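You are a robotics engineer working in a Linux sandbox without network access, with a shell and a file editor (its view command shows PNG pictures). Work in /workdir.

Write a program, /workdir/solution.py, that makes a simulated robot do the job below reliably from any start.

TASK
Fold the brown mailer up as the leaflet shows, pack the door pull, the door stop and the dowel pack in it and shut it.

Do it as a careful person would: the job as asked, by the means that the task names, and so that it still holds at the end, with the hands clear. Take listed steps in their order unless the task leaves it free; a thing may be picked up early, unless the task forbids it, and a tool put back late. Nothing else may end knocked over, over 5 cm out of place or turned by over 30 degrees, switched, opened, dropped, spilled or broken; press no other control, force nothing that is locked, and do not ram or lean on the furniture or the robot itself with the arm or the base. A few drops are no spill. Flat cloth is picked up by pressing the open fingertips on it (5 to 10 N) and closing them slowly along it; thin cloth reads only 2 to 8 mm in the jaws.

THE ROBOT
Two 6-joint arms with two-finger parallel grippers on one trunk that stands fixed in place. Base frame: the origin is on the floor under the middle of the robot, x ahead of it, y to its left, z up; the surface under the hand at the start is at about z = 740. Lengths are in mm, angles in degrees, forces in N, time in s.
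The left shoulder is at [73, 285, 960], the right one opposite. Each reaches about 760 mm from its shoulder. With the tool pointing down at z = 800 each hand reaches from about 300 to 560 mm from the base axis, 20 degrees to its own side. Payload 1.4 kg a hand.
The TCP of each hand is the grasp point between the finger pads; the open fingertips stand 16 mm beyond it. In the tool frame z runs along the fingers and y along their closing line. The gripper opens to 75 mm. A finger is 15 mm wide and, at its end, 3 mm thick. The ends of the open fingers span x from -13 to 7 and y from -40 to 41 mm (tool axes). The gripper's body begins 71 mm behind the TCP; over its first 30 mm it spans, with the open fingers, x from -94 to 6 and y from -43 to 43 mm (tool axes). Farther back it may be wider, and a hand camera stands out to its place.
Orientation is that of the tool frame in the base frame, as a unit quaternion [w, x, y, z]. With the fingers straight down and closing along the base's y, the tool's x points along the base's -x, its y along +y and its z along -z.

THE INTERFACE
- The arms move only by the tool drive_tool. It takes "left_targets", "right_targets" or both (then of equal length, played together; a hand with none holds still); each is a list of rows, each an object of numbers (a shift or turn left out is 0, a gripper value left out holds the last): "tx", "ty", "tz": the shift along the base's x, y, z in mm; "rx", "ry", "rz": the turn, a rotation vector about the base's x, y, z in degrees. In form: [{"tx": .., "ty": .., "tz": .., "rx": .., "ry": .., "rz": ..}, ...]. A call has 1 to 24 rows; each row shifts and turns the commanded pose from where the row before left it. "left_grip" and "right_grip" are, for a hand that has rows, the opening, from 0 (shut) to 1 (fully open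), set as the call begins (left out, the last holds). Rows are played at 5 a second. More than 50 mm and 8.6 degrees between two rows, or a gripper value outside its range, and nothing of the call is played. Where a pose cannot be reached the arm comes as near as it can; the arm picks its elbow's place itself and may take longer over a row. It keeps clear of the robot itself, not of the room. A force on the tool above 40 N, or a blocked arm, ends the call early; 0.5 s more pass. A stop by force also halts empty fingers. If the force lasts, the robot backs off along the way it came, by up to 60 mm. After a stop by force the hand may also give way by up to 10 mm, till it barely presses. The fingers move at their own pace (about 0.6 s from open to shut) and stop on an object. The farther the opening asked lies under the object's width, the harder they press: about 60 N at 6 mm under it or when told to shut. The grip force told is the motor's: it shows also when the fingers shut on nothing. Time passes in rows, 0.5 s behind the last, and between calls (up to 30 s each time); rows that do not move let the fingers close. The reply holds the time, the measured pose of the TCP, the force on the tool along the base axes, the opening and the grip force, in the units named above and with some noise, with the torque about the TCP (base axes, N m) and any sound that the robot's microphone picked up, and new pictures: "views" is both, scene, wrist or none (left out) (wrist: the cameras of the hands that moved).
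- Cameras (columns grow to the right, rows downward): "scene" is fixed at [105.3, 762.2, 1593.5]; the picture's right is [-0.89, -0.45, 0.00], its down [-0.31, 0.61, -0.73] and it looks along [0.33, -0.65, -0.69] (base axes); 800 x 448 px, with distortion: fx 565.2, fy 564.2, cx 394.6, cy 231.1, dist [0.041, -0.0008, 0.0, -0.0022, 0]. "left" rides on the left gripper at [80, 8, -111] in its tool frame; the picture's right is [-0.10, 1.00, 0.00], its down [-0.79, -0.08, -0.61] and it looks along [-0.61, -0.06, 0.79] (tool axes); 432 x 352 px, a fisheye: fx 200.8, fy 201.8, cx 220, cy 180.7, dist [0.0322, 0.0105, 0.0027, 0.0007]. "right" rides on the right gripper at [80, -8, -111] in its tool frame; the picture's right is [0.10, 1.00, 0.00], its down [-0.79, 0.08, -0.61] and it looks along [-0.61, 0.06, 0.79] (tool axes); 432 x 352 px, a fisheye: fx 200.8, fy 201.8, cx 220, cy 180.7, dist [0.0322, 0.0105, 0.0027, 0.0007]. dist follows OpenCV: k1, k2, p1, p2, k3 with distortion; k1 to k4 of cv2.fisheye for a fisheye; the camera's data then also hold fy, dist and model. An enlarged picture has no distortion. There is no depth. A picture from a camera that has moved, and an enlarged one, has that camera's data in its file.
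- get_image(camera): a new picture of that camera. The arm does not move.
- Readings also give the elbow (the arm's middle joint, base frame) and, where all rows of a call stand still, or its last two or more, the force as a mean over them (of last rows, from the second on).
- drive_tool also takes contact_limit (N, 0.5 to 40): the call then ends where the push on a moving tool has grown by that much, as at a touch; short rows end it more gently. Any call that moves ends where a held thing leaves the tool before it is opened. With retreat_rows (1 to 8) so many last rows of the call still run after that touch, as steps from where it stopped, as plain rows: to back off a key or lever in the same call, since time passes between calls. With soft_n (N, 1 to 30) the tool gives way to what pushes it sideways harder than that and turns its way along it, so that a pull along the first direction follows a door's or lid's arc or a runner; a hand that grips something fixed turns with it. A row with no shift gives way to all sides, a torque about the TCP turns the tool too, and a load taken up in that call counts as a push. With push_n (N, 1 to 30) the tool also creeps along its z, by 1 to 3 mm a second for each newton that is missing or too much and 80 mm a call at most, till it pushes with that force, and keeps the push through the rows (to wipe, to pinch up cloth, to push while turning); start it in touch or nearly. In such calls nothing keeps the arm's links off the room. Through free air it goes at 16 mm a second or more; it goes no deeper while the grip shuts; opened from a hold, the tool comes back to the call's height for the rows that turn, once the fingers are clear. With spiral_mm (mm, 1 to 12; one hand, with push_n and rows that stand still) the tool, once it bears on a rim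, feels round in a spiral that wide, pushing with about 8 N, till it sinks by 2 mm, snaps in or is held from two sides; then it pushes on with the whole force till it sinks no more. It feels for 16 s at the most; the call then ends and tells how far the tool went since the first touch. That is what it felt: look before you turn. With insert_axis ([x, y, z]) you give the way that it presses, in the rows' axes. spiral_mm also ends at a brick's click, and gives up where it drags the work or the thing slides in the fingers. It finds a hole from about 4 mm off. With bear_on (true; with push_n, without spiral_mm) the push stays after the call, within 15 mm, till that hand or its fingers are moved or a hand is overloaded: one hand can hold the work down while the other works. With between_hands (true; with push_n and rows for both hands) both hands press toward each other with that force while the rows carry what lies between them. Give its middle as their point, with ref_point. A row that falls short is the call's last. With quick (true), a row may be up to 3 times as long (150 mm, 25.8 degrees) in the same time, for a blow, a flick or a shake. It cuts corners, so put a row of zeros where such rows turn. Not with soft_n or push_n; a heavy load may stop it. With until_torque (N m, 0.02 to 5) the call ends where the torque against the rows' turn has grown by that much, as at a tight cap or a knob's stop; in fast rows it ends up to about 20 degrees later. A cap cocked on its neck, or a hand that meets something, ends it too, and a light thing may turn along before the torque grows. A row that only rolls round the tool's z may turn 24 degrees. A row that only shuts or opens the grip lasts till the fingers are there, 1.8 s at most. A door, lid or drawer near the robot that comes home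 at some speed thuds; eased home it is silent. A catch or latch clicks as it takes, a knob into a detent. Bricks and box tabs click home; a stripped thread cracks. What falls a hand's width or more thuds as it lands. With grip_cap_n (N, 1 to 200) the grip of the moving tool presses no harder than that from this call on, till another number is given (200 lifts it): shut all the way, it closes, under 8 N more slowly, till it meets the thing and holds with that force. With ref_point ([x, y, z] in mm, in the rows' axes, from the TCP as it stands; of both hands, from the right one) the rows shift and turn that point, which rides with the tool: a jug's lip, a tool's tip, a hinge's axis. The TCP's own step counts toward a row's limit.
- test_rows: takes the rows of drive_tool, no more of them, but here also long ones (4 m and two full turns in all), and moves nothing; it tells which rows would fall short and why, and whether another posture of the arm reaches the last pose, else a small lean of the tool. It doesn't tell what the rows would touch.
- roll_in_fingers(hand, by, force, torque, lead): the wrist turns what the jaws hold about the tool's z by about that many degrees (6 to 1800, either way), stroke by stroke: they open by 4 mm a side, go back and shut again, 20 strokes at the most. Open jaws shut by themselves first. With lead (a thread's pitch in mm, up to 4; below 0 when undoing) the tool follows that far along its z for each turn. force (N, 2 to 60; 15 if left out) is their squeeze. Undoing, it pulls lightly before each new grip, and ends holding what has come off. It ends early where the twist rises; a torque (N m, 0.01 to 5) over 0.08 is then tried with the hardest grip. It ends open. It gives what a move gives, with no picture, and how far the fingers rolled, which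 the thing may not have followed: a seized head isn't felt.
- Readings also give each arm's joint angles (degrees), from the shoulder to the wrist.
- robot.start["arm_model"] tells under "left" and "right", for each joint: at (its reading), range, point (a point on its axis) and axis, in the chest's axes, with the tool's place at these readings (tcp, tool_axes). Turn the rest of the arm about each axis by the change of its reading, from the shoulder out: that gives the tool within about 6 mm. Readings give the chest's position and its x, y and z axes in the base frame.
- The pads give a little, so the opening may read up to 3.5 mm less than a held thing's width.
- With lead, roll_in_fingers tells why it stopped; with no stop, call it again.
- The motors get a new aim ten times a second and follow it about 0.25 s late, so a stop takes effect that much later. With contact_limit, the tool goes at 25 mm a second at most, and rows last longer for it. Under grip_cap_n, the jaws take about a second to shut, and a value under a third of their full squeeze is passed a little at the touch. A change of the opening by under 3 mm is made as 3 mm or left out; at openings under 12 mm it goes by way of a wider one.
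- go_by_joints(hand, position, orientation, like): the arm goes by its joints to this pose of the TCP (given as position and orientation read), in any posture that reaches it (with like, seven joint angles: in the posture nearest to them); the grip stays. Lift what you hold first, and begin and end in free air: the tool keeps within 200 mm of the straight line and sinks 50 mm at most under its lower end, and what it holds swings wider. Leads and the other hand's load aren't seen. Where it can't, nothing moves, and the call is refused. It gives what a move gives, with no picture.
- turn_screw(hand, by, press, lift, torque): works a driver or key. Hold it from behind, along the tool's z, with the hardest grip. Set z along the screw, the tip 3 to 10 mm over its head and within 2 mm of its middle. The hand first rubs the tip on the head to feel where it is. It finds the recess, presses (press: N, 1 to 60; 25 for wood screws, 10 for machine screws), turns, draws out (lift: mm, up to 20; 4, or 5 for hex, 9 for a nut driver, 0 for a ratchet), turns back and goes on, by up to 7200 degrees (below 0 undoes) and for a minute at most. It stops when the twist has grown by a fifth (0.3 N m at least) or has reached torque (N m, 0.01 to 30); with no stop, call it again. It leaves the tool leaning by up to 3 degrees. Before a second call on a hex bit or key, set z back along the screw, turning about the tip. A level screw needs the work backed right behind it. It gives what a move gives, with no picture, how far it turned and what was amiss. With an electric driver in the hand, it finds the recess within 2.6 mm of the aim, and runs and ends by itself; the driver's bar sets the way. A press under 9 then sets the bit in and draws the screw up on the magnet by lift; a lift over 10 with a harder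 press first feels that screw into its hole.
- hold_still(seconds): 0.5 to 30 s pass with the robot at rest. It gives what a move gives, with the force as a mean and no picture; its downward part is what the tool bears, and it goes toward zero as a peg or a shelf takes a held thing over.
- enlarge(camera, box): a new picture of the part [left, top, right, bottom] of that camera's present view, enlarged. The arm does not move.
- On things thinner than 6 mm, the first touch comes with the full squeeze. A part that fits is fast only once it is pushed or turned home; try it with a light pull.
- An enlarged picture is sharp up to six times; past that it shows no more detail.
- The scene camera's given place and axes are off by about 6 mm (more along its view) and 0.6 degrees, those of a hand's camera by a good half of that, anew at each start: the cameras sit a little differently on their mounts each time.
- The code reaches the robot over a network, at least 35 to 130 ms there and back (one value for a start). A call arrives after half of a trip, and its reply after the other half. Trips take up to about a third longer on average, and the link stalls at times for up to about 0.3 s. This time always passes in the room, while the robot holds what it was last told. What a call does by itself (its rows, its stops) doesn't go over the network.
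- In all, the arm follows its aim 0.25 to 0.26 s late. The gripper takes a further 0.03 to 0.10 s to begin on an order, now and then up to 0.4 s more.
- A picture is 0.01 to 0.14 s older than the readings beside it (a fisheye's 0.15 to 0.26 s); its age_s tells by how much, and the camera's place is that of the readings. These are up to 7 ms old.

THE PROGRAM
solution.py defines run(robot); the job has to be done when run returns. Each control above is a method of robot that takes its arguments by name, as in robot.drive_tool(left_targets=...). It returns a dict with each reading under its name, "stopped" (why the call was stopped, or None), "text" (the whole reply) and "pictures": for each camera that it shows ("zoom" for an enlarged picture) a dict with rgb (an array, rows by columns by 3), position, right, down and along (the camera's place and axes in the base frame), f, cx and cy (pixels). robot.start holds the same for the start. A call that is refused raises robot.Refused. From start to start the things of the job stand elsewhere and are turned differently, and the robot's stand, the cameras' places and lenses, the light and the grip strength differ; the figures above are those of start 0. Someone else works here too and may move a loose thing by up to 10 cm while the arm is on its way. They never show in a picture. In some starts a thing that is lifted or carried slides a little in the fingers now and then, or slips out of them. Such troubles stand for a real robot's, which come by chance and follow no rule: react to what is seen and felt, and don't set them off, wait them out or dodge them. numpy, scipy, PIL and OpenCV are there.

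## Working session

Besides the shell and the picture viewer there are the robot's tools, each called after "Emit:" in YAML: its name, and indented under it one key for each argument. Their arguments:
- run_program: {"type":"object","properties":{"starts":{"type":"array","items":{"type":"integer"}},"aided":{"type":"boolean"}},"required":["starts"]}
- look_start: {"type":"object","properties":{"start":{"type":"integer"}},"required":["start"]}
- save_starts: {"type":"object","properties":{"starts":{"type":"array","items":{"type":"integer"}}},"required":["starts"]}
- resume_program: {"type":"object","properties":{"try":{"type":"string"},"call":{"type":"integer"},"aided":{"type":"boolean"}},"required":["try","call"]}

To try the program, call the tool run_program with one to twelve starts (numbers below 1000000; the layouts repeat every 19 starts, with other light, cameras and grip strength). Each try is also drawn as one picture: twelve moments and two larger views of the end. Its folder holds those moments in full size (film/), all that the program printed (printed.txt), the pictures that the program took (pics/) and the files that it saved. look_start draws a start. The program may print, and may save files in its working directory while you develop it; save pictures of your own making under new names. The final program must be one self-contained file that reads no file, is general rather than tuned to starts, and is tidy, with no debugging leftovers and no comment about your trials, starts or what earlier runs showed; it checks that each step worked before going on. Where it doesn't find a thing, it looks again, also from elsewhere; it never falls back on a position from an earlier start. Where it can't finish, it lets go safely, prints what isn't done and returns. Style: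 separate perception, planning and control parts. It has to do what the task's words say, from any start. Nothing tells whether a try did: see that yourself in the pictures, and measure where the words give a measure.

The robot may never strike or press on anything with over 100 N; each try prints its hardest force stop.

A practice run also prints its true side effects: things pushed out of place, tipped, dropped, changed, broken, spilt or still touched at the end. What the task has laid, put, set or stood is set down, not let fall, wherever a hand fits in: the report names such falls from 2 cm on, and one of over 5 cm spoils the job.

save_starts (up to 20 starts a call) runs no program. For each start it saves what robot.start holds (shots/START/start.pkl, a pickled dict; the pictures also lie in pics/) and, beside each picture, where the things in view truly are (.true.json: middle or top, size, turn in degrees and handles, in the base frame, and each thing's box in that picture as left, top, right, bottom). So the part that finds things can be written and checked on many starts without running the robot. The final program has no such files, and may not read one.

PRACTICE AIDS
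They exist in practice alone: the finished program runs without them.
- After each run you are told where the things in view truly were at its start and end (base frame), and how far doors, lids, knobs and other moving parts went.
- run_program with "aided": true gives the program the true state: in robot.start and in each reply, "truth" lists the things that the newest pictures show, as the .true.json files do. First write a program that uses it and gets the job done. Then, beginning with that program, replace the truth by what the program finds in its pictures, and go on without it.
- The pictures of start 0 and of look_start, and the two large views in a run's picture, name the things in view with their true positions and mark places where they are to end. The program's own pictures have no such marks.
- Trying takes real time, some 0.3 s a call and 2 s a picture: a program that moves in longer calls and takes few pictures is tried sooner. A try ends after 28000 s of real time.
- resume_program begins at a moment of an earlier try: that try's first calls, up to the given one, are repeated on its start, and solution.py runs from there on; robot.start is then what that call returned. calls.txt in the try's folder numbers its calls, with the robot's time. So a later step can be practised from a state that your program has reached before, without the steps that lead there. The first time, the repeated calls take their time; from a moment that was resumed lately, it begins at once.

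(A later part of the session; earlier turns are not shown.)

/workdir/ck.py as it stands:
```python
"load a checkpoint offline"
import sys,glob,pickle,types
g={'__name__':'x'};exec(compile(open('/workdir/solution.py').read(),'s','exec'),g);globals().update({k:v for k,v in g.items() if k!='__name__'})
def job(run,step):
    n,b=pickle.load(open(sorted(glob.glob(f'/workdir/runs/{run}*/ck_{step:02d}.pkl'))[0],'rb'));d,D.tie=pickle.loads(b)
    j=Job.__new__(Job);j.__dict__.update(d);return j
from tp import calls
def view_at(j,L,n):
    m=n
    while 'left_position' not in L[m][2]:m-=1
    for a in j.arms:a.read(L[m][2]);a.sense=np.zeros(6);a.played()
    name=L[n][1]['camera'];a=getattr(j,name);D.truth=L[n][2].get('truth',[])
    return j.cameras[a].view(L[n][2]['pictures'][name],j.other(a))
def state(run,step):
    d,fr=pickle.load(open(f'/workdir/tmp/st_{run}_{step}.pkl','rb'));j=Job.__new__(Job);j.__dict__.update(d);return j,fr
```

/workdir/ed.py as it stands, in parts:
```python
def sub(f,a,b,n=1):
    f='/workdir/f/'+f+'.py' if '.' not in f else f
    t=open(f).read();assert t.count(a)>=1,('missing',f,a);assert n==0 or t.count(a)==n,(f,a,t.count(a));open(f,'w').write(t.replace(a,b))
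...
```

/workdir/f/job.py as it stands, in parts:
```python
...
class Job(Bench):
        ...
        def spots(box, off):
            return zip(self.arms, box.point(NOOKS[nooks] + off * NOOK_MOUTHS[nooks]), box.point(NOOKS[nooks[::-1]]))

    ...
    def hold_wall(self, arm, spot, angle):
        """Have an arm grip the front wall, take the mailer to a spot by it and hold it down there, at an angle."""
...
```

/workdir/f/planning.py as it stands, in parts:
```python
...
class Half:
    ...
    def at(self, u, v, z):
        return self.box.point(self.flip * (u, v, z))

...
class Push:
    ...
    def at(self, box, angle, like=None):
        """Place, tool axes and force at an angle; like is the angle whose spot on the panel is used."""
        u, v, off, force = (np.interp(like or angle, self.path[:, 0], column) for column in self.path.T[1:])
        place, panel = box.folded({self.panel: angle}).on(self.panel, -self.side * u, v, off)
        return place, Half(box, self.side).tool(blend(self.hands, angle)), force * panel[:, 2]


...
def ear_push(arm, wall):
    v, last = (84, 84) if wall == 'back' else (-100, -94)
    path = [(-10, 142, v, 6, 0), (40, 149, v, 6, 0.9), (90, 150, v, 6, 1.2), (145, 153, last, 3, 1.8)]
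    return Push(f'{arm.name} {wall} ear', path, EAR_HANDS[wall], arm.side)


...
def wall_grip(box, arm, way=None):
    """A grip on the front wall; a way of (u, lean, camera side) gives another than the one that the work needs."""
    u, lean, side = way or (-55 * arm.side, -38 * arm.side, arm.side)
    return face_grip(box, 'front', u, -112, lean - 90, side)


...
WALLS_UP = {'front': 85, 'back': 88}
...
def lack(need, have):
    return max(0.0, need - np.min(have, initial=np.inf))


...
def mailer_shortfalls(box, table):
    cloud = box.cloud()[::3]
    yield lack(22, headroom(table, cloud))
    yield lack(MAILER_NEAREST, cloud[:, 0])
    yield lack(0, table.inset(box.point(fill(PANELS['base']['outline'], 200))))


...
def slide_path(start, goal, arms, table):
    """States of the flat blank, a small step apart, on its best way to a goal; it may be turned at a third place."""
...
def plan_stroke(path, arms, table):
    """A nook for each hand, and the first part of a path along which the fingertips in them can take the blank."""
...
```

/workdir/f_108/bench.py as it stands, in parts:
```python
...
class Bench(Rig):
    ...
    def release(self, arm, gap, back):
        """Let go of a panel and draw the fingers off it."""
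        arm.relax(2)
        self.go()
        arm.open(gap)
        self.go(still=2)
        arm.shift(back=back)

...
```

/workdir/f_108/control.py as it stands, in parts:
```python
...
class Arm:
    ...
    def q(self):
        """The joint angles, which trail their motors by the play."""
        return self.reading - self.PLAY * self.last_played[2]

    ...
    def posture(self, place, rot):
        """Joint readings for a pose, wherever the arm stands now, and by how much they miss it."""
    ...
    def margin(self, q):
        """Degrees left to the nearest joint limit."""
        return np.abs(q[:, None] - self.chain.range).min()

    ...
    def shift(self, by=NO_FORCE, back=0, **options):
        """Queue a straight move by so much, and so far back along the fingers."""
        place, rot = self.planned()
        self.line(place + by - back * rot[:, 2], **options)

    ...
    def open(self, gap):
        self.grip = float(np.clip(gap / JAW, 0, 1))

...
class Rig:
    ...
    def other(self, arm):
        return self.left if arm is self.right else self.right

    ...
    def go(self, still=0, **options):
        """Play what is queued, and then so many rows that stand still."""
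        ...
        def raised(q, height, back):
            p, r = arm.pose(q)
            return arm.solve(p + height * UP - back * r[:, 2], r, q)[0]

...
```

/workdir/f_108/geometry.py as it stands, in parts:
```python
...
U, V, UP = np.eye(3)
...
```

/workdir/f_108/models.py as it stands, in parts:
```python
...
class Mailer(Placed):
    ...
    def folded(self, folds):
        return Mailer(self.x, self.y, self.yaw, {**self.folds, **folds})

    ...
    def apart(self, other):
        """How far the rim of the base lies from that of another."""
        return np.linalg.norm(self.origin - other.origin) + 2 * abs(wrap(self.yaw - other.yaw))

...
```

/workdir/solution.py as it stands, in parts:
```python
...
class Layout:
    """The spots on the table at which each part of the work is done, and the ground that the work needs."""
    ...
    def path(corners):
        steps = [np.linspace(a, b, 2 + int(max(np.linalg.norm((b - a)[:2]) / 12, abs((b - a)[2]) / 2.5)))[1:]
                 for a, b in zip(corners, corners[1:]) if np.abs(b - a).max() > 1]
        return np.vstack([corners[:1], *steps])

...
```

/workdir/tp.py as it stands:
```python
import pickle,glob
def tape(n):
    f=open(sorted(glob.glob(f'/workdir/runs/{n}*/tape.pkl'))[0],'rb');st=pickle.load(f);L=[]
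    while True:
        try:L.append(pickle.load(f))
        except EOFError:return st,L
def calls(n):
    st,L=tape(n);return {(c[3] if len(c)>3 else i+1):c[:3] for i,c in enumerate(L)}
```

```bash
cd /workdir && sed -n 415,612p f/job.py
```

```text
        self.go()
        self.expect({'front': 82}, 25)
        self.rest(right)
        require(self.inspect(left, 'front').folds['front'] >= 70, 'the front wall did not stay up')

    def hold_wall(self, arm, spot, angle):
        """Have an arm grip the front wall, take the mailer to a spot by it and hold it down there, at an angle."""
        if self.holder is not arm:
            self.let_go_of_wall()
            self.rest(self.other(arm))
            box = self.inspect(arm)
            if sum(hand_shortfalls(box, [(arm, *wall_grip(box, arm), 40)], self.table)) > 12:
                self.bring_back(spot, 10)
            self.grip_wall(arm)
        self.carry_to(spot, angle)
        arm.line(force=-9 * UP, rows=3)
        arm.brace()
        self.go()

    def bring_back(self, spot, tolerance):
        """If the mailer is off a spot, take it there by whatever grip on the front wall is within reach."""
        goal = self.layout.spots[spot].folded(self.box.folds)
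        if self.box.apart(goal) > tolerance:
            self.grip_wall(*fetching_grip(self.box, goal, self.arms, self.table))
            self.carry_to(spot, 90 if self.locked else 86)
            self.let_go_of_wall()
            self.rest(*self.arms)
            self.inspect(self.right)

    def grip_wall(self, arm, way=None):
        self.rest(self.other(arm))
        self.approach(arm, *wall_grip(self.inspect(arm), arm, way), 40)
        arm.line(*wall_grip(self.glance(arm), arm, way), speed=60)
        self.go(still=1)
        self.holder = arm
        self.nip([arm], FIRM)

    def carry_to(self, spot, angle):
        goal = self.layout.spots[spot].folded({**self.box.folds, 'front': angle})
        self.holder.relax(2)
        self.lead({self.holder: 'front'}, goal, 4 + int(self.box.apart(goal) / 8))
        self.settle(self.holder)

    def let_go_of_wall(self):
        if self.holder:
            arm, self.holder = self.holder, None
            self.release(arm, 40, 60)
            self.go()
            self.expect()

    def fold_ear(self, arm, wall):
        push = ear_push(arm, wall)
        self.hold_wall(self.other(arm), f'{arm.name} back ear' if wall == 'back' else f'{arm.name} side', 86)
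        box = self.inspect(arm, push.panel)
        if box.folds[push.panel] >= 68:
            return
        start = box.folds[push.panel] - 14
        self.approach(arm, *push.at(box, start)[:2], 0, 35)
        self.go(grip_cap_n=FIRM)
        arm.line(*push.at(box, start)[:2], speed=60)
        self.settle(arm, 4)
        self.sweep(arm, push, box, start, 142)
        self.go(still=1)
        self.wait(6)
        self.sweep(arm, push, box, 142, 70, like=90)
        arm.shift(Half(box, arm.side).way(50, 0, 60), force=NO_FORCE)
        self.holder.brace()
        self.go()
        self.expect({push.panel: 84}, 25)
        if not self.locked:
            self.doubt({'back': 20})
        require(self.inspect(arm, push.panel).folds[push.panel] >= 68, 'the ear did not stay in')

    def right_back_wall(self, arm):
        """Set the back wall upright by pressing its ear down, or the side wall would jam on that ear."""
        ear = f'{arm.name} back ear'
        box = self.inspect(arm, ear)
        self.approach(arm, *back_ear_grip(box, arm), 28, 50)
        arm.line(*back_ear_grip(box, arm), speed=60)
        self.go(still=1)
        self.nip([arm], 10)
        for part in np.linspace(0, 1, 8)[1:]:
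            state = box.toward(box.folded({'back': 89}), part)
            state = state.folded({ear: np.interp(part, [0, 0.5], [box.folds[ear], 88])})
            arm.line(*back_ear_grip(state, arm), min(1, 2 * part) * (box.rot @ -V - 5 * UP))
        self.go(still=2)
        arm.stiffen()
        arm.line(rows=2)
        self.go(still=2)
        self.release(arm, 28, 60)
        self.go()
        self.expect({'back': 87, ear: 87}, 12)
        return self.box

    def rolled(self, arm):
        folds = self.inspect(arm, f'{arm.name} outer').folds
        return folds[f'{arm.name} outer'] > 70 and folds[f'{arm.name} inner'] > 60

    def fold_side(self, arm):
        if self.holder or not self.rolled(arm):
            self.roll_side(arm)
        else:
            self.rub_side(arm)
        require(self.rolled(arm), 'the side wall did not stay over')
        self.click_side(arm)

    def roll_side(self, arm):
        """Lift the side flap with a fingertip, roll it over the ears and squeeze the double wall."""
        holder, self.clicks = self.other(arm), 0
        if self.raised(arm) and not self.locked:
            self.let_go_of_wall()
            self.rest(arm)
            self.right_back_wall(holder)
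        self.hold_wall(holder, f'{arm.name} side', 90)
        box = self.inspect(arm)
        if not self.raised(arm) and not self.locked:
            box = self.right_back_wall(arm)
        half, level = Half(box, arm.side), holder.planned()
        arm.use()
        arm.open(0)
        self.travel(arm, half.at(290, ROLL_V, 25), roll_tool(half, 30))
        self.go(grip_cap_n=FIRM)
        tip, edge = turn(box.rot @ V, 5 * arm.side), half.at(-108, 0, 0)
        holder.line(edge + tip @ (level[0] - edge), tip @ level[1], 2 * UP, rows=5)
        arm.line(half.at(280, ROLL_V, 8), speed=40)
        self.go(still=2)
        arm.line(half.at(238, ROLL_V, 7), speed=50)
        self.go()
        holder.line(*level, NO_FORCE, rows=5)
        holder.line(force=-9 * UP, rows=2)
        holder.brace()
        opened = 0
        for u, z, dip, gap, outward, upward in ROLL_PATH:
            if gap != opened:
                self.go()
                arm.open(gap)
                self.go(still=3)
                arm.use(half.way(-1, 0, 1), gap)
                opened = gap
            arm.line(half.at(u, ROLL_V, z), roll_tool(half, dip), half.way(outward, 0, upward), speed=50, spin=25)
        self.go(still=2)
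        arm.use(half.way(-1, 0, 0), 24)
        arm.open(0)
        arm.line(half.at(100, ROLL_V, 17), force=-2 * UP, rows=4)
        self.go(still=7, grip_cap_n=20)
        arm.line(force=-10 * UP, rows=3)
        self.go(still=3)
        arm.open(0)
        self.go(still=5, grip_cap_n=4)
        arm.relax()
        arm.open(44)
        self.go(still=3)
        arm.use()
        arm.line(half.at(105, ROLL_V - 15, 105), roll_tool(half, 85), speed=80)
        self.go()
        self.expect({f'{arm.name} {panel}': angle for panel, angle in
                     (('outer', 90), ('top', 78), ('inner', 100), ('front ear', 90), ('back ear', 90))}, 8)
        self.expect({'front': 89, 'back': 89}, 5)
        self.let_go_of_wall()
        self.rest(holder)

    def rub_side(self, arm):
        """Stand astride the double wall and rub down its faces, which takes the tabs to their slots."""
        half = Half(self.box, arm.side)
        place, rot = half.at(101, ROLL_V, 30), roll_tool(half, 97)
        self.approach(arm, place, rot, 44, 75)
        arm.line(place, speed=60)
        self.go(still=1)
        arm.open(0)
        self.go(still=7, grip_cap_n=10)
        arm.shift(back=-12, force=22 * rot[:, 2], speed=10)
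        self.go(still=3)
        self.release(arm, 44, 90)
        self.go()
        self.expect()

    def click_side(self, arm):
        """Press on the top of the double wall till its two tabs have clicked into their slots."""
        for v in (-5, -35, 25):
            half = Half(self.inspect(arm, f'{arm.name} outer'), arm.side)
            arm.use()
            arm.open(0)
            self.travel(arm, *top_press(half, v, 95))
            self.settle(arm)
            arm.line(top_press(half, v, 76)[0], speed=20)
            arm.line(force=-17 * UP, rows=5)
            self.go(still=3)
            arm.relax()
            arm.line(top_press(half, v - 10, 130)[0])
            self.go()
            if self.clicks >= 2:
                break
        require(self.clicks, 'the tabs did not click')
        folds = {name: angle for name, angle in OPEN_BOX.items() if name.startswith((arm.name, 'front', 'back'))}
        self.expect(folds)
        self.locked |= folds.keys()

    def close_box(self):
```

```bash
cd /workdir && grep -n "def \|^class " f/planning.py && grep -n "def hand_shortfalls" -A32 f/planning.py
```

```text
4:def hand(azimuth, dip, roll=0):
9:def blend(keys, at):
15:def eased(count):
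20:def riding(pose, frame, goal):
26:class Half:
29:    def __init__(self, box, side):
32:    def at(self, u, v, z):
35:    def way(self, u, v, z):
38:    def tool(self, rot):
42:class Pinch:
46:    def __init__(self, edge, outward, slack, shut, eased, squeeze):
50:    def tool(self, box, tilt):
53:    def pose(self, box, tilt):
59:class Push:
62:    def __init__(self, panel, path, hands, side=-1):
65:    def at(self, box, angle, like=None):
72:def wall_pinch(box, wall, table):
91:def front_push(swing=0):
97:def reachable_front_push(box, arm):
99:    def strain(swing):
106:def ear_push(arm, wall):
112:def base_hold(box, wall, above=0):
119:def face_grip(box, panel, u, v, angle, side):
125:def wall_grip(box, arm, way=None):
131:def wing_grip(box, arm):
135:def tuck_end_grip(box):
139:def tuck_side_grip(box):
143:def back_ear_grip(box, arm):
152:def lid_touch(box, u, reach, off):
158:def roll_tool(half, dip):
163:def top_press(half, v, height):
177:def crease_path(box):
183:def insert_path(box):
188:def through(keys, rows):
193:def tuck_push(box, depth):
200:def back_stop(box, away):
205:def wings_outside(box):
209:def ready_to_insert(box, spot):
214:def tuck_inside(box):
226:def wings_at(wings, lid):
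230:def wall_moments(box, left, right, table):
243:def ear_moments(box, arm, holder, wall):
249:def side_moments(box, arm, holder):
257:def wing_moments(box, left, right):
263:def handover_moments(box, left, right):
270:def tuck_moments(box, left, right):
280:def insert_moments(box, left, right):
288:def lack(need, have):
292:def headroom(table, points):
297:def mailer_shortfalls(box, table):
304:def hand_shortfalls(box, hands, table, spare=0):
319:def shortfalls(moments, table):
328:def choose_spot(moments, nominal, table):
346:def fetching_grip(box, goal, arms, table):
348:    def cost(option):
356:def ground_covered(moments):
368:class Layout:
371:    def __init__(self, table, left, right):
396:def nook_margins(box, tracks, arms, table):
405:def slide_path(start, goal, arms, table):
407:    def path(corners):
412:    def cost(states):
413:        def tracks(points):
435:def pressing(arm, place):
442:def plan_stroke(path, arms, table):
447:        def fails(k):
460:def viewpoints(arm, target, distance, things, beside, facing=None):
473:def calibration_poses(arm, target, count, seed):
490:def survey_poses(arm):
497:def ware_grip(ware, end, tilt, lean=0, gap=0):
505:def ware_release(ware, end, tilt, lean):
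513:def opening(ware, lean):
517:def packed(ware, box, stop_side):
528:def off_flaps(ware, box):
536:def reaching_in(arm, places, things):
538:    def strain(rot):
545:def parked(ware, arm, ground, others, table):
560:def drawn_in(ware, arm, others):
571:def least_of(options, known, further, bound):
583:class Transfer:
586:    def __init__(self, arm, ware, goals, things, put_leans=(0,)):
587:        def strain(pose, gap):
591:        def inward(goal):
304:def hand_shortfalls(box, hands, table, spare=0):
305-    """The robot keeps clear of itself by its own reckoning, so that is judged by the arms as they are stated."""
306-    bodies, card = [], (box.cloud()[::2], 0)
307-    for arm, place, rot, gap in hands:
308-        q, miss = arm.posture(place, rot)
309-        points, sizes = arm.spheres(q, gap)
310-        bodies.append(arm.spheres(q, gap, arm.stated))
311-        yield 2 * miss + 2 * lack(5.5, arm.margin(q))
312-        yield lack(20, headroom(table, points) - sizes) + lack(18 + spare, shelf_distance(bodies[-1][0]) - sizes)
313-        yield lack(15, table.inset(points[points[:, 2] < TABLE + 9]))
314-        yield lack(-8, spacing((points[-5:], sizes[-5:]), card))
315-    if len(bodies) == 2:
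316-        yield lack(12 + 2 * spare, spacing(*bodies))
317-
318-
319-def shortfalls(moments, table):
320-    """By how much, in millimetres and degrees, the moments lack reach, support or distance from other things."""
321-    moments = list(moments)
322-    for box in dict.fromkeys(box for box, _ in moments):
323-        yield from mailer_shortfalls(box, table)
324-    for box, hands in moments:
325-        yield from hand_shortfalls(box, hands, table)
326-
327-
328-def choose_spot(moments, nominal, table):
329-    """The pose of the mailer, near a nominal one, at which the moments fall least short."""
330-    offsets = np.array(list(product(range(-90, 91, 15), range(-135, 136, 15), (0, -6, 6, -12, 12))))
331-    strays = np.linalg.norm(offsets * [1, 1, 3], axis=1) / 12
332-    least, best = np.inf, None
333-    for i in np.argsort(strays):
334-        box, cost = Mailer(*(nominal + offsets[i])), strays[i]
335-        if cost >= least:
336-            break
```

```bash
cd /workdir && cat mk.py | head -60 && python3 u7.py $(ls runs | grep -E '^10[2-8]_') 2>&1 | cut -c1-200 | tail -50
```

```text
"build: python3 mk.py [final] [RUN:STEP] [until=N] [extra.py]"
import sys,re,glob,pickle
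args=sys.argv[1:]
out=''
for f in 'geometry models perception control planning bench job'.split():
    t=open(f'f/{f}.py').read()
    t=re.sub(r'^from \w+ import \*\n+','',t,flags=re.M)
    out+=t.rstrip('\n')+'\n\n\n'
out=out.rstrip('\n')+'\n'
if 'final' not in args:
    res=None;until=99;extra=''
    for a in args:
        if ':' in a:
            r,s=a.split(':');d=glob.glob(f'/workdir/runs/{r}*')[0];res=f'{d}/ck_{int(s):02d}.pkl'
            print('resume',d.split('/')[-1],'call',pickle.load(open(res,'rb'))[0])
        elif a.startswith('until='): until=int(a[6:])
        elif a.endswith('.py'): extra+=open(a).read()
    out+=f'RESUME={res!r}\nUNTIL={until}\n'+open('devf.py').read()+extra
open('solution.py','w').write(out)
compile(out,'solution.py','exec')
102_start20 IndexError('list index out of range')
103_start20 IndexError('list index out of range')
104_start20 IndexError('list index out of range')
105_start20 IndexError('list index out of range')
106_start20 IndexError('list index out of range')
107_start26 IndexError('list index out of range')
107_start31 IndexError('list index out of range')
107_34 l 346 | [-105.  -13.   27.] 45 F[-0. -3.  3.] | [-111.  -12.   28.] 20 F[3. 1. 4.] | [-111.  -12.   26.] 20 -> front=88 back=86 Lo=90 Lt=78 Li=102
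107_34 r 386 | [103. -12.  27.] 44 F[ 0. -2.  3.] | [110. -10.  29.] 20 F[-2.  1.  4.] | [109. -11.  27.] 20 -> front=91 back=88 Ro=90 Rt=77 Ri=103
107_start36 IndexError('list index out of range')
107_37 l 325 | [-102.  -12.   25.] 44 F[ 0. -2.  3.] | [-109.   -9.   28.] 21 F[1. 1. 4.] | [-109.  -10.   26.] 21 -> front=90 back=86 Lo=90 Lt=75 Li=104
107_37 r 363 | [103. -15.  24.] 44 F[ 0. -2.  2.] | [110. -13.  26.] 20 F[-1. -1.  5.] | [110. -14.  24.] 20 -> front=91 back=88 Ro=90 Rt=79 Ri=100
107_38 l 361 | [-115.  -18.   20.] 44 F[-2. -3.  1.] | [-111.  -15.   15.] 22 F[ 1.  1. -0.] | [-112.  -16.   15.] 21 -> front=84 back=83 Lo=51 Lt=34 Li=70
108_26 l 280 | [-111.  -23.   22.] 44 F[-1. -1.  1.] | [-113.  -19.   19.] 22 F[-1.  0.  2.] | [-112.  -21.   18.] 22 -> front=91 back=88 Lo=51 Lt=38 Li=68
108_26 l 337 | [-111.  -25.   21.] 44 F[-2. -3.  1.] | [-112.  -22.   18.] 23 F[-2. -1.  1.] | [-112.  -23.   17.] 23 -> front=91 back=87 Lo=52 Lt=38 Li=71
108_26 l 395 | [-115.  -23.   20.] 44 F[-0. -2.  2.] | [-113.  -20.   17.] 22 F[-1. -0.  1.] | [-113.  -21.   15.] 23 -> front=91 Lo=52 Lt=38 Li=72
108_31 l 367 | [-96. -11.  81.] 43 F[ 2. -8. 26.] | [-80. -10.  75.] 0 F[ 3. -9. 21.] | [-80. -12.  71.] 0 -> front=92 back=85 Lo=78 Lt=52 Li=13
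108_31 l 425 | [-107.  -18.   24.] 44 F[-0. -2.  3.] | [-111.  -15.   25.] 21 F[ 1. -1.  5.] | [-111.  -16.   23.] 20 -> front=90 Lo=90 Lt=72 Li=107
108_31 r 467 | [103. -10.  24.] 44 F[-0. -2.  3.] | [112.  -7.  27.] 21 F[-0.  1.  5.] | [109.  -9.  23.] 21 -> front=91 back=88 Ro=90 Rt=78 Ri=101
108_34 l 352 | [-111.  -19.   23.] 44 F[-1. -3.  2.] | [-113.  -17.   19.] 22 F[0. 1. 2.] | [-112.  -18.   18.] 21 -> front=91 back=86 Lo=51 Lt=39 Li=66
108_34 l 411 | [-114.  -29.   20.] 44 F[-1. -2.  1.] | [-112.  -22.   15.] 22 F[-0.  1.  0.] | [-112.  -22.   14.] 22 -> front=90 back=84 Lo=52 Lt=39 Li=70
108_34 l 470 | [-114.  -27.   20.] 44 F[-1. -2.  1.] | [-112.  -22.   15.] 22 F[-1.  1. -1.] | [-112.  -23.   14.] 22 -> front=90 back=84 Lo=52 Lt=39 Li=71
108_36 l 353 | [-115.  -25.   20.] 44 F[-0. -3.  1.] | [-114.  -21.   17.] 22 F[1. 1. 1.] | [-114.  -22.   17.] 22 -> front=91 back=86 Lo=51 Lt=38 Li=68
108_36 l 410 | [-82. -13.  68.] 44 F[ 7. -5. 19.] | [-102.  -13.   74.] 0 F[ 4. -5. 21.] | [-102.  -14.   73.] 0 -> front=90 Lo=51 Lt=54 Li=61
108_36 l 467 | [-75. -19.  70.] 44 F[ 4. -8. 22.] | [-78. -13.  71.] 15 F[ 6. -6. 23.] | [-78. -11.  70.] 0 -> front=88 back=89 Lo=51 Lt=48 Li=68
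108_start38 IndexError('list index out of range')
108_40 l 356 | [-106.  -19.   24.] 44 F[-1. -2.  3.] | [-111.  -17.   22.] 21 F[ 0. -0.  3.] | [-110.  -17.   21.] 21 -> front=91 back=86 Lo=51 Lt=39 Li=66
108_40 l 416 | [-111.  -28.   20.] 44 F[-2. -2.  1.] | [-111.  -22.   16.] 22 F[0. 1. 1.] | [-109.  -23.   15.] 22 -> front=91 back=86 Lo=52 Lt=39 Li=70
108_40 l 477 | [-111.  -30.   20.] 44 F[-1. -2.  1.] | [-110.  -22.   16.] 23 F[-2.  0.  1.] | [-109.  -23.   14.] 22 -> front=91 back=85 Lo=52 Lt=39 Li=71
108_start44 IndexError('list index out of range')
108_47 l 354 | [-113.  -24.   21.] 45 F[-2. -2.  1.] | [-112.  -20.   17.] 21 F[1. 2. 1.] | [-111.  -21.   15.] 21 -> front=91 back=90 Lo=51 Lt=38 Li=68
108_47 l 412 | [-113.  -31.   20.] 44 F[-2. -2.  1.] | [-111.  -25.   15.] 22 F[-1.  0.  0.] | [-110.  -26.   13.] 22 -> front=91 back=89 Lo=52 Lt=38 Li=71
108_47 l 471 | [-112.  -30.   19.] 44 F[-1. -2.  1.] | [-111.  -25.   15.] 23 F[ 0. -0.  1.] | [-109.  -26.   13.] 22 -> front=90 back=88 Lo=52 Lt=38 Li=72
108_48 l 348 | [-100.   -1.   82.] 44 F[-1. -7. 25.] | [-83.   0.  76.] 0 F[ 3. -5. 19.] | [-84.  -2.  72.] 0 -> front=92 Lo=78 Lt=52 Li=13
108_48 l 408 | [-105.  -19.   24.] 44 F[-1. -3.  1.] | [-112.  -17.   27.] 24 F[ 0. -1.  5.] | [-112.  -19.   25.] 21 -> front=91 Lo=90 Lt=75 Li=104
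108_48 r 449 | [106. -12.  24.] 44 F[ 0. -2.  4.] | [112. -10.  27.] 23 F[ 0. -2.  6.] | [113. -11.  25.] 20 -> front=91 back=88 Ro=90 Rt=77 Ri=102
108_49 l 396 | [-102.  -14.   82.] 43 F[ 1. -8. 26.] | [-84. -12.  79.] 0 F[ 5. -7. 24.] | [-87. -15.  73.] 0 -> front=92 back=86 Lo=78 Lt=52 Li=13
108_49 l 453 | [-110.  -18.   23.] 44 F[-1. -1.  2.] | [-115.  -16.   24.] 21 F[ 1. -0.  4.] | [-115.  -17.   23.] 21 -> front=90 Lo=90 Lt=73 Li=106
108_49 r 495 | [104. -16.  24.] 44 F[ 0. -2.  3.] | [112. -14.  26.] 21 F[0. 1. 3.] | [112. -15.  24.] 21 -> front=91 back=88 Ro=90 Rt=78
108_start51 IndexError('list index out of range')
108_54 l 392 | [-95. -18.  82.] 44 F[ 2. -8. 27.] | [-77. -15.  79.] 0 F[ 5. -7. 22.] | [-79. -18.  73.] 0 -> front=92 back=85 Lo=79 Lt=50 Li=14
108_54 l 451 | [-104.  -24.   26.] 44 F[-0. -3.  3.] | [-111.  -21.   27.] 20 F[1. 2. 4.] | [-111.  -22.   26.] 20 -> front=89 back=86 Lo=90 Lt=77 Li=102
108_54 r 487 | [130.   0.  71.] 43 F[ 5. -3. 19.] | [121.   0.  48.] 0 F[ 2.  1. 10.] | [124.  -1.  43.] 0 -> front=90 back=88 Ro=50 Rt=25 Ri=1
```

```bash
cd /workdir && sed -n 223,287p f/planning.py && sed -n 336,395p f/planning.py
```

```text
OPEN_BOX = {'front': 90, 'back': 90, **SIDES_UP}


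def wings_at(wings, lid):
    return {'left wing': wings, 'right wing': wings, 'lid': lid}


def wall_moments(box, left, right, table):
    """Some telling moments of the work at one spot: the mailer, and (arm, place, tool axes, gap) for each hand."""
    for wall, tilt in product(('front', 'back'), (-5, Pinch.TILT)):
        yield box, [(right, *wall_pinch(box, wall, table).pose(box, tilt), JAW)]
    for angle in (17, 45, 85, 110):
        hands = [(right, *BACK_PUSH.at(box, angle)[:2], 0), (left, *base_hold(box, 'back'), 0)]
        yield box.folded({'back': angle}), hands
    box = box.folded(WALLS_UP)
    for angle in (22, 70, 149):
        yield box, [(left, *front_push().at(box, angle)[:2], 0), (right, *base_hold(box, 'front'), 0)]
    yield box, [(left, *wall_grip(box, left), 40)]


def ear_moments(box, arm, holder, wall):
    box = box.folded(WALLS_UP)
    for angle in (-35, 20, 80, 142):
        yield box, [(arm, *ear_push(arm, wall).at(box, angle)[:2], 0), (holder, *wall_grip(box, holder), 3)]


def side_moments(box, arm, holder):
    yield from ear_moments(box, arm, holder, 'front')
    box = box.folded(WALLS_UP)
    half = Half(box, arm.side)
    for u, z, dip, gap in ((290, 8, 30, 0), (238, 7, 30, 0), (135, 85, 30, 44), (76, 30, 102, 44)):
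        yield box, [(arm, half.at(u, ROLL_V, z), roll_tool(half, dip), gap), (holder, *wall_grip(box, holder), 3)]


def wing_moments(box, left, right):
    for wings, lid in ((0, 0), (50, 0), (96, 0), (96, 39)):
        state = box.folded({**OPEN_BOX, **wings_at(wings, lid)})
        yield state, [(arm, *wing_grip(state, arm), 3) for arm in (left, right)]


def handover_moments(box, left, right):
    box = box.folded({**OPEN_BOX, **wings_at(90, 40)})
    yield box, [(arm, *wing_grip(box, arm), 3) for arm in (left, right)]
    yield box, [(left, *wing_grip(box, left), 3), (right, *tuck_end_grip(box), 3)]
    yield box, [(right, *tuck_end_grip(box.folded({'lid': 62})), 3)]


def tuck_moments(box, left, right):
    box = box.folded({**OPEN_BOX, **wings_at(90, 79)})
    place, rot = tuck_side_grip(box)
    for back in (40, 0):
        yield box, [(left, place - back * rot[:, 2], rot, 3), (right, *tuck_end_grip(box), 3)]
    for lid, tuck, _, _ in CREASE_PATH[::2]:
        state = box.folded({'lid': lid, 'tuck': tuck})
        yield state, [(left, *tuck_side_grip(state), 3), (right, *lid_touch(state, -15, 36, 2)[:2], 0)]


def insert_moments(box, left, right):
    box = box.folded({**OPEN_BOX, **wings_at(90, 45), 'tuck': 60})
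    yield box, [(left, *tuck_side_grip(box), 3)]
    yield box, [(left, *back_stop(box, 45), 0), (right, *tuck_push(box, 97)[:2], STRADDLE)]
    box = box.folded({'lid': 70, 'tuck': 116})
    yield box, [(left, *back_stop(box, 0), 0), (right, *tuck_push(box, 45)[:2], STRADDLE)]


            break
        for shortfall in shortfalls(moments(box), table):
            cost += shortfall
            if cost >= least:
                break
        else:
            least, best = cost, box
    return best


def fetching_grip(box, goal, arms, table):
    """The arm and the grip on the front wall with which the mailer is best taken to a goal."""
    def cost(option):
        arm, way = option
        moments = [(state, [(arm, *wall_grip(state, arm, way), 40)]) for state in (box, box.toward(goal, 0.5), goal)]
        return sum(sum(hand_shortfalls(*moment, table)) for moment in moments) + abs(way[0]) / 50

    return min(product(arms, product((-55, -30, 30, 55), (-38, -20, 0, 20, 38), (1, -1))), key=cost)


def ground_covered(moments):
    """The points at which the mailer or a hand comes low enough to meet something that lies on the table."""
    for box, hands in moments:
        yield box.cloud()[box.cloud()[:, 2] < TABLE + 35]
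        for arm, place, rot, gap in hands:
            points, sizes = arm.spheres(arm.posture(place, rot)[0], gap)
            yield points[points[:, 2] - sizes < TABLE + 30]


MAILER_NEAREST = 112


class Layout:
    """The spots on the table at which each part of the work is done, and the ground that the work needs."""

    def __init__(self, table, left, right):
        stages = {'walls': ((400, -40, -130), partial(wall_moments, left=left, right=right, table=table)),
                  'handover': ((522, 15, -86), partial(handover_moments, left=left, right=right)),
                  'tuck': ((577, -186, -64), partial(tuck_moments, left=left, right=right)),
                  'insert': ((562, -182, -60), partial(insert_moments, left=left, right=right))}
        for arm, holder in ((left, right), (right, left)):
            stages[f'{arm.name} back ear'] = ((425, 0, -90 + 16 * arm.side),
                                              partial(ear_moments, arm=arm, holder=holder, wall='back'))
            stages[f'{arm.name} side'] = ((440, -20 * arm.side, -90 - 2 * arm.side),
                                          partial(side_moments, arm=arm, holder=holder))
        stages['right side'] = (stages['right side'][0], lambda box: [*side_moments(box, right, left),
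                                                                      *wing_moments(box, left, right)])
        self.spots = {name: choose_spot(moments, nominal, table) for name, (nominal, moments) in stages.items()}
        self.ground = np.vstack([points for name, (_, moments) in stages.items()
                                 for points in ground_covered(moments(self.spots[name]))])


NOOKS = np.array([(s * u, v, 0) for s in (1, -1) for u, v in ((170, -70), (170, 70), (122, 141), (99, 260))])
NOOK_PANELS = [list(PANELS).index(name) for name in ('front', 'back', 'lid', 'lid') * 2]
NOOK_MOUTHS = np.array([slope(90 + s * (a - 90), 0) for s in (1, -1) for a in (-45, 45, 14, 48)])
NOOK_PAIRS = np.array([(i, j) for i, j in permutations(range(len(NOOKS)), 2)
                       if min(NOOK_MOUTHS[[i, j]] @ unit(NOOKS[i] - NOOKS[j]) * [1, -1]) > cos(40)])
BLANK_MIDDLE = np.array([0, 48, 0])
```

```bash
cd /workdir && cat > tmp/e_111.py <<'EOF'
from ed import *
sub('job', """        holder, self.clicks = self.other(arm), 0
        if self.raised(arm) and not self.locked:""", """        holder, self.clicks, creased = self.other(arm), 0, self.raised(arm)
        if creased and not self.locked:""")
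sub('job', "self.hold_wall(holder, f'{arm.name} side', 90)", "self.hold_wall(holder, f'{arm.name} side', 90 if self.locked else 86)")
sub('job', """        self.go(still=3)
        arm.open(0)
        self.go(still=5, grip_cap_n=4)
""", """        self.go(still=3)
        if creased:
            self.rub(arm)
        arm.open(0)
        self.go(still=5, grip_cap_n=4)
""")
sub('job', '''    def rub_side(self, arm):
        """Stand astride the double wall and rub down its faces, which takes the tabs to their slots."""
''', '''    def rub(self, arm):
        """Rub down the faces of the double wall between the fingers, which takes the tabs to their slots."""
        arm.open(0)
        self.go(still=7, grip_cap_n=10)
        arm.shift(back=-12, force=-22 * UP, speed=10)
        self.go(still=3)

    def rub_side(self, arm):
''')
sub('job', """        self.go(still=1)
        arm.open(0)
        self.go(still=7, grip_cap_n=10)
        arm.shift(back=-12, force=22 * rot[:, 2], speed=10)
        self.go(still=3)
        self.release(arm, 44, 90)
""", """        self.go(still=1)
        self.rub(arm)
        self.release(arm, 44, 90)
""")
EOF
cat ed.py | head -20; python3 tmp/e_111.py 2>&1 || PYTHONPATH=. python3 tmp/e_111.py; grep -n "def shift" -A14 f/control.py; grep -n "def line" -A22 f/control.py; grep -n "def margin" -A6 f/*.py; grep -n "def approach" -A24 f/bench.py
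```

```text
def sub(f,a,b,n=1):
    f='/workdir/f/'+f+'.py' if '.' not in f else f
    t=open(f).read();assert t.count(a)>=1,('missing',f,a);assert n==0 or t.count(a)==n,(f,a,t.count(a));open(f,'w').write(t.replace(a,b))
def between(f,a,b,new):
    p=f'/workdir/f/{f}.py';t=open(p).read();assert t.count(a)==1,(a,t.count(a));i=t.index(a);j=t.index(b,i) if b else len(t);open(p,'w').write(t[:i]+new+t[j:])
204:    def shift(self, by=NO_FORCE, back=0, **options):
205-        """Queue a straight move by so much, and so far back along the fingers."""
206-        place, rot = self.planned()
207-        self.line(place + by - back * rot[:, 2], **options)
208-
209-    def route(self, stations):
210-        """Postures, a row apart, of an eased move by the joints through some postures."""
211-        stations = np.array([self.wanted, *stations])
212-        poses = [self.pose(q) for q in stations]
213-        rows = [0.01 + max(np.abs(qb - qa).max() / 6, np.linalg.norm(b[0] - a[0]) / 32,
214-                           np.linalg.norm(to_rotvec(b[1] @ a[1].T)) / 6)
215-                for qa, qb, a, b in zip(stations, stations[1:], poses, poses[1:])]
216-        marks, count = np.r_[0, np.cumsum(rows)], 3 + int(sum(rows))
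217-        at = marks[-1] * (1 - cos(180 * np.arange(1, count + 1) / count)) / 2
218-        return np.stack([np.interp(at, marks, joint) for joint in stations.T], 1)
181:    def line(self, place=None, rot=None, force=None, speed=120, spin=35, rows=1):
182-        """Queue a straight move of the working point, ending with this force on what it touches."""
183-        p0, r0 = self.planned()
184-        f0 = self.force
185-        shift = np.zeros(3) if place is None else place - p0
186-        swing = np.zeros(3) if rot is None else to_rotvec(rot @ r0.T)
187-        force = f0 if force is None else np.asarray(force, float)
188-        rows = int(max(rows, np.ceil(5 * max(np.linalg.norm(shift) / speed, np.linalg.norm(swing) / spin) - 0.02)))
189-        for f in np.arange(1, rows + 1) / rows:
190-            q, miss = self.solve(p0 + f * shift, from_rotvec(f * swing) @ r0, self.wanted)
191-            require(miss < 15, f'the {self.name} arm cannot reach there')
192-            self.step(q, f0 + f * (force - f0))
193-
194-    def press(self, force, rows=4):
195-        """Queue a push from where the arm stands, with enough in hand for the friction of the joints."""
196-        needed = np.degrees(self.torque(force, self.planned()[0]) / self.STIFFNESS) / self.FRICTION
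197-        self.sense, self.farthest = np.where(np.abs(needed) > 0.7, np.sign(needed), self.sense), self.wanted
198-        self.line(force=force, rows=rows)
199-
200-    def row(self, place, rot=None, force=None):
201-        """Queue a move that takes a single row, to keep in step with the other arm."""
202-        self.line(place, rot, force, speed=np.inf, spin=np.inf)
203-
f/control.py:135:    def margin(self, q):
f/control.py-136-        """Degrees left to the nearest joint limit."""
f/control.py-137-        return np.abs(q[:, None] - self.chain.range).min()
f/control.py-138-
f/control.py-139-    def allows(self, q):
f/control.py-140-        """Whether a posture is within the joints' ranges and keeps the hand away from the trunk."""
f/control.py-141-        return np.array_equal(q, np.clip(q, *self.chain.range.T)) and self.pose(q)[0][0] > 200
187:    def approach(self, arm, place, rot, gap, distance=55):
188-        """Queue the way to a spot so far behind a pose, along the fingers, or less far if that is out of reach."""
189-        arm.use()
190-        arm.open(gap)
191-        spots = [place - part * distance * rot[:, 2] for part in (1, 0.8, 0.6)]
192-        self.travel(arm, min(spots, key=lambda spot: max(3, arm.posture(spot, rot)[1])), rot)
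193-
194-    def nip(self, arms, squeeze):
195-        """Shut the fingers on card, and make sure that it is between them."""
196-        for arm in arms:
197-            arm.open(0)
198-        self.go(still=5, grip_cap_n=squeeze)
199-        require(all(0.9 < arm.gap < 6 for arm in arms), 'the fingers missed the card')
200-
201-    def release(self, arm, gap, back):
202-        """Let go of a panel and draw the fingers off it."""
203-        arm.relax(2)
204-        self.go()
205-        arm.open(gap)
206-        self.go(still=2)
207-        arm.shift(back=back)
208-
209-    def lead(self, grips, goal, rows, ease=True):
210-        """Queue the moves of hands that grip panels, and so take the mailer to another state."""
211-        start, poses = self.box, {arm: arm.planned() for arm in grips}
```

```bash
cd /workdir && grep -c "self.rub(arm)" f/job.py && cat ck.py | head -40 && cat > tmp/t_sp.py <<'EOF'
import sys,time
sys.path.insert(0,'/workdir')
from ck import *
import solution as S
import numpy as np
for run in ('108_start31','108_start49'):
    j=job(run,10)
    t=time.time()
    L=S.Layout(j.table,j.left,j.right)
    print(run,round(time.time()-t,1),{k:(round(v.x) if hasattr(v,'x') else '',) and np.round(v.pose if hasattr(v,'pose') else 0).tolist() for k,v in L.spots.items()})
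EOF
grep -n "class Mailer" -A22 f/models.py
```

```text
2
"load a checkpoint offline"
import sys,glob,pickle,types
g={'__name__':'x'};exec(compile(open('/workdir/solution.py').read(),'s','exec'),g);globals().update({k:v for k,v in g.items() if k!='__name__'})
def job(run,step):
    n,b=pickle.load(open(sorted(glob.glob(f'/workdir/runs/{run}*/ck_{step:02d}.pkl'))[0],'rb'));d,D.tie=pickle.loads(b)
    j=Job.__new__(Job);j.__dict__.update(d);return j
from tp import calls
def view_at(j,L,n):
    m=n
    while 'left_position' not in L[m][2]:m-=1
    for a in j.arms:a.read(L[m][2]);a.sense=np.zeros(6);a.played()
    name=L[n][1]['camera'];a=getattr(j,name);D.truth=L[n][2].get('truth',[])
    return j.cameras[a].view(L[n][2]['pictures'][name],j.other(a))
def state(run,step):
    d,fr=pickle.load(open(f'/workdir/tmp/st_{run}_{step}.pkl','rb'));j=Job.__new__(Job);j.__dict__.update(d);return j,fr
105:class Mailer(Placed):
106-    """Where the mailer lies and how far each crease is folded; the base's own angle tips it up at the front."""
107-
108-    def __init__(self, x, y, yaw, folds=None):
109-        super().__init__(x, y, yaw)
110-        self.folds = {**dict.fromkeys(PANELS, 0.0), **(folds or {})}
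111-
112-    def folded(self, folds):
113-        return Mailer(self.x, self.y, self.yaw, {**self.folds, **folds})
114-
115-    def at(self, x, y, yaw):
116-        return Mailer(x, y, yaw, self.folds)
117-
118-    def toward(self, goal, part):
119-        """The state that lies part of the way from this one to another."""
120-        folds = {name: angle + part * (goal.folds[name] - angle) for name, angle in self.folds.items()}
121-        x, y, _ = self.origin + part * (goal.origin - self.origin)
122-        return Mailer(x, y, self.yaw + part * wrap(goal.yaw - self.yaw), folds)
123-
124-    def apart(self, other):
125-        """How far the rim of the base lies from that of another."""
126-        return np.linalg.norm(self.origin - other.origin) + 2 * abs(wrap(self.yaw - other.yaw))
127-
```

```bash
cd /workdir && python3 mk.py && cat > tmp/t_sp.py <<'EOF'
import sys,time
sys.path.insert(0,'/workdir')
import ck
from ck import *
import numpy as np
G=ck.g
old=G['hand_shortfalls']
def report(j,L):
    fs={'walls':partial(wall_moments,left=j.left,right=j.right,table=j.table),'handover':partial(handover_moments,left=j.left,right=j.right),'tuck':partial(tuck_moments,left=j.left,right=j.right),'insert':partial(insert_moments,left=j.left,right=j.right)}
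    for arm,h in ((j.left,j.right),(j.right,j.left)):
        fs[f'{arm.name} back ear']=partial(ear_moments,arm=arm,holder=h,wall='back');fs[f'{arm.name} side']=partial(side_moments,arm=arm,holder=h)
    for k,v in L.spots.items():
        ms=list(fs[k](v))
        j3=min(a.posture(p,r)[0][2] for b,hs in ms for a,p,r,gp in hs)
        sh=sum(sum(old(b,hs,j.table)) for b,hs in ms)+sum(sum(mailer_shortfalls(b,j.table)) for b in dict.fromkeys(b for b,_ in ms))
        print('  ',k,round(v.x),round(v.y),round(v.yaw),'J3min',round(j3),'short',round(sh,1))
def new(box,hands,table,spare=0):
    yield from old(box,hands,table,spare)
    for arm,place,rot,gap in hands: yield lack(42,arm.posture(place,rot)[0][2])/2
for run in ('108_start31','108_start49'):
    j=job(run,10)
    for f in (old,new):
        G['hand_shortfalls']=f
        t=time.time();L=Layout(j.table,j.left,j.right);print(run,f.__name__,round(time.time()-t,1));report(j,L)
EOF
timeout 500 python3 tmp/t_sp.py
```

```text
108_start31 hand_shortfalls 1.5
   walls 400 -40 -130 J3min 58 short 0.2
   handover 522 15 -86 J3min 108 short 0.1
   tuck 577 -186 -64 J3min 49 short 0.4
   insert 562 -182 -60 J3min 50 short 0.2
   left back ear 425 0 -74 J3min 44 short 0.2
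   left side 440 -20 -92 J3min 84 short 0.3
   right back ear 425 0 -106 J3min 44 short 0.4
   right side 455 5 -88 J3min 84 short 0.1
108_start31 new 1.9
   walls 400 -40 -130 J3min 58 short 0.2
   handover 522 15 -86 J3min 108 short 0.1
   tuck 577 -186 -64 J3min 49 short 0.4
   insert 562 -182 -60 J3min 50 short 0.2
   left back ear 425 0 -74 J3min 44 short 0.2
   left side 440 -20 -92 J3min 84 short 0.3
   right back ear 425 0 -106 J3min 44 short 0.4
   right side 455 5 -88 J3min 84 short 0.1
108_start49 hand_shortfalls 9.6
   walls 430 -55 -136 J3min 52 short 3.8
   handover 522 15 -86 J3min 108 short 0.1
   tuck 577 -186 -64 J3min 48 short 0.3
   insert 562 -182 -60 J3min 52 short 0.2
   left back ear 425 0 -74 J3min 45 short 0.3
   left side 440 -20 -92 J3min 86 short 0.4
   right back ear 425 0 -106 J3min 44 short 0.4
   right side 440 5 -88 J3min 88 short 0.3
108_start49 new 11.2
   walls 430 -55 -136 J3min 52 short 3.8
   handover 522 15 -86 J3min 108 short 0.1
   tuck 577 -186 -64 J3min 48 short 0.3
   insert 562 -182 -60 J3min 52 short 0.2
   left back ear 425 0 -74 J3min 45 short 0.3
   left side 440 -20 -92 J3min 86 short 0.4
   right back ear 425 0 -106 J3min 44 short 0.4
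   right side 440 5 -88 J3min 88 short 0.3
```

```bash
cd /workdir && cat > tmp/e_112.py <<'EOF'
from ed import *
sub('planning', """        yield 2 * miss + 2 * lack(5.5, arm.margin(q))
""", """        yield 2 * miss + 2 * lack(5.5, arm.margin(q)) + lack(LEAST_ELBOW, q[2]) / 2
""")
sub('planning', """def hand_shortfalls(""", """LEAST_ELBOW = 42


def hand_shortfalls(""")
sub('planning', """    box = box.folded(WALLS_UP)
    for angle in (-35, 20, 80, 142):
        yield box, [(arm, *ear_push(arm, wall).at(box, angle)[:2], 0), (holder, *wall_grip(box, holder), 3)]
""", """    box = box.folded(WALLS_UP)
    for angle, back in ((-20, 35), (-35, 0), (20, 0), (80, 0), (142, 0)):
        place, rot, _ = ear_push(arm, wall).at(box, angle)
        yield box, [(arm, place - back * rot[:, 2], rot, 0), (holder, *wall_grip(box, holder), 3)]
""")
EOF
sed -n 59,71p f/planning.py; sed -n 106,111p f/planning.py; python3 tmp/e_112.py; python3 mk.py; sed -i 's/for f in (old,new)/for f in (old,)/' tmp/t_sp.py; timeout 500 python3 tmp/t_sp.py; grep -n "hand_shortfalls" f/*.py
```

```text
class Push:
    """Shut fingertips that turn a panel; the path has rows of (angle, u, v, distance from the panel, force)."""

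    def __init__(self, panel, path, hands, side=-1):
        self.panel, self.path, self.hands, self.side = panel, np.array(path, float), hands, side

    def at(self, box, angle, like=None):
        """Place, tool axes and force at an angle; like is the angle whose spot on the panel is used."""
        u, v, off, force = (np.interp(like or angle, self.path[:, 0], column) for column in self.path.T[1:])
        place, panel = box.folded({self.panel: angle}).on(self.panel, -self.side * u, v, off)
        return place, Half(box, self.side).tool(blend(self.hands, angle)), force * panel[:, 2]


def ear_push(arm, wall):
    v, last = (84, 84) if wall == 'back' else (-100, -94)
    path = [(-10, 142, v, 6, 0), (40, 149, v, 6, 0.9), (90, 150, v, 6, 1.2), (145, 153, last, 3, 1.8)]
    return Push(f'{arm.name} {wall} ear', path, EAR_HANDS[wall], arm.side)


108_start31 hand_shortfalls 1.3
   walls 400 -40 -130 J3min 58 short 0.2
   handover 522 15 -86 J3min 108 short 0.1
   tuck 577 -186 -64 J3min 49 short 0.4
   insert 562 -182 -60 J3min 50 short 0.2
   left back ear 425 0 -74 J3min 44 short 0.3
   left side 440 -20 -92 J3min 84 short 0.3
   right back ear 425 0 -106 J3min 44 short 0.5
   right side 455 5 -88 J3min 84 short 0.2
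108_start49 hand_shortfalls 9.4
   walls 430 -55 -136 J3min 52 short 3.8
   handover 522 15 -86 J3min 108 short 0.1
   tuck 577 -186 -64 J3min 48 short 0.3
   insert 562 -182 -60 J3min 52 short 0.2
   left back ear 425 0 -74 J3min 45 short 0.3
   left side 440 -20 -92 J3min 86 short 0.4
   right back ear 425 0 -106 J3min 44 short 0.4
   right side 440 20 -82 J3min 84 short 0.2
f/job.py:426:            if sum(hand_shortfalls(box, [(arm, *wall_grip(box, arm), 40)], self.table)) > 12:
f/planning.py:308:def hand_shortfalls(box, hands, table, spare=0):
f/planning.py:329:        yield from hand_shortfalls(box, hands, table)
f/planning.py:355:        return sum(sum(hand_shortfalls(*moment, table)) for moment in moments) + abs(way[0]) / 50
f/planning.py:453:            return max(hand_shortfalls(path[k], hands, table, spare=15)) > 5
```

```bash
cd /workdir && python3 - <<'EOF'
from ed import *
sub('planning', "((425, 0, -90 + 16 * arm.side),", "((420, 0, -90 + 21 * arm.side),")
sub('planning', """    for angle, back in ((-20, 35), (-35, 0), (20, 0), (80, 0), (142, 0)):
        place, rot, _ = ear_push(arm, wall).at(box, angle)
        yield box, [(arm, place - back * rot[:, 2], rot, 0), (holder, *wall_grip(box, holder), 3)]
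""","""    for angle in (-35, 20, 80, 142):
        yield box, [(arm, *ear_push(arm, wall).at(box, angle)[:2], 0), (holder, *wall_grip(box, holder), 3)]
""")
EOF
python3 mk.py; timeout 200 python3 tmp/t_sp.py; sed -n 222,236p f/job.py; sed -n 444,462p f/planning.py
```

```text
108_start31 hand_shortfalls 1.2
   walls 400 -40 -130 J3min 58 short 0.2
   handover 522 15 -86 J3min 108 short 0.1
   tuck 577 -186 -64 J3min 49 short 0.4
   insert 562 -182 -60 J3min 50 short 0.2
   left back ear 420 0 -69 J3min 68 short 0.1
   left side 440 -20 -92 J3min 84 short 0.3
   right back ear 420 0 -111 J3min 68 short 0.3
   right side 455 5 -88 J3min 84 short 0.1
108_start49 hand_shortfalls 9.0
   walls 430 -55 -136 J3min 52 short 3.8
   handover 522 15 -86 J3min 108 short 0.1
   tuck 577 -186 -64 J3min 48 short 0.3
   insert 562 -182 -60 J3min 52 short 0.2
   left back ear 420 0 -69 J3min 69 short 0.1
   left side 440 -20 -92 J3min 86 short 0.4
   right back ear 420 0 -111 J3min 68 short 0.4
   right side 440 5 -88 J3min 88 short 0.3
    def slide_blank(self, tolerance=24):
        """Slide the blank to its spot, stroke by stroke, between two fingertips that stand on the table."""
        goal = self.layout.spots['walls']
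        for _ in range(8):
            self.rest(self.left)
            box = self.inspect(self.right)
            if box.apart(goal) < tolerance or box.folds['back'] > 45:
                return
            stroke = plan_stroke(slide_path(box, goal, self.arms, self.table), self.arms, self.table)
            if not stroke:
                break
            self.stroke(*stroke)
        require(self.inspect(self.right).apart(goal) < 110, 'the mailer cannot be slid to where it is to be folded')

    def stroke(self, nooks, path):

def plan_stroke(path, arms, table):
    """A nook for each hand, and the first part of a path along which the fingertips in them can take the blank."""
    tracks = np.array([box.point(NOOKS + 10 * NOOK_MOUTHS) for box in path])
    margins, strokes = nook_margins(path[0], tracks, arms, table), []
    for slack, (nooks, margin) in product((0, 35), zip(NOOK_PAIRS, margins.T)):
        def fails(k):
            hands = [(arm, place, pressing(arm, place), 0) for arm, place in zip(arms, tracks[k, nooks])]
            return max(hand_shortfalls(path[k], hands, table, spare=15)) > 5

        count = np.argmin([*(margin > -slack), False])
        count = next(filter(fails, range(0, count, 5)), count)
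        while count and fails(count - 1):
            count -= 1
        if count >= min(4, len(path)):
            strokes.append((count + min(margin[:count].mean(), 60) / 20 - 10 * slack, list(nooks), path[:count]))
    return strokes and max(strokes, key=lambda stroke: stroke[0])[1:]
```

```bash
cd /workdir && cat > tmp/t_st.py <<'EOF'
import sys,time
sys.path.insert(0,'/workdir')
import ck
from ck import *
from multiprocessing import Pool
G=ck.g
def one(a):
    run,le=a
    G['LEAST_ELBOW']=le
    j=job(run,5);box=j.box;goal=j.layout.spots['walls'];out=[]
    for _ in range(8):
        if box.apart(goal)<24:break
        s=plan_stroke(slide_path(box,goal,j.arms,j.table),j.arms,j.table)
        if not s: out.append('none');break
        out.append(len(s[1]));box=s[1][-1]
    return run,le,out,round(box.apart(goal))
runs=[f'108_start{s}' for s in (34,40,47,48,49,54,36,31)]
with Pool(4) as p:
    for r in p.imap(one,[(r,le) for r in runs for le in (0,42)]): print(r,flush=True)
EOF
nproc; timeout 150 python3 tmp/t_st.py
```

```text
2
('108_start34', 0, [17, 50, 4], 0)
('108_start34', 42, [17, 50, 4], 0)
('108_start40', 0, [12, 52, 12], 0)
('108_start40', 42, [12, 52, 12], 0)
('108_start47', 0, [8, 39, 19], 0)
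('108_start47', 42, [8, 39, 19], 0)
('108_start48', 0, [30], 0)
('108_start48', 42, [30], 0)
('108_start49', 0, [24, 17], 0)
('108_start49', 42, [24, 17], 0)
('108_start54', 0, [29, 9], 0)
('108_start54', 42, [29, 9], 0)
('108_start36', 0, [22], 0)
('108_start36', 42, [22], 0)
('108_start31', 0, [22], 0)
('108_start31', 42, [22], 0)
```

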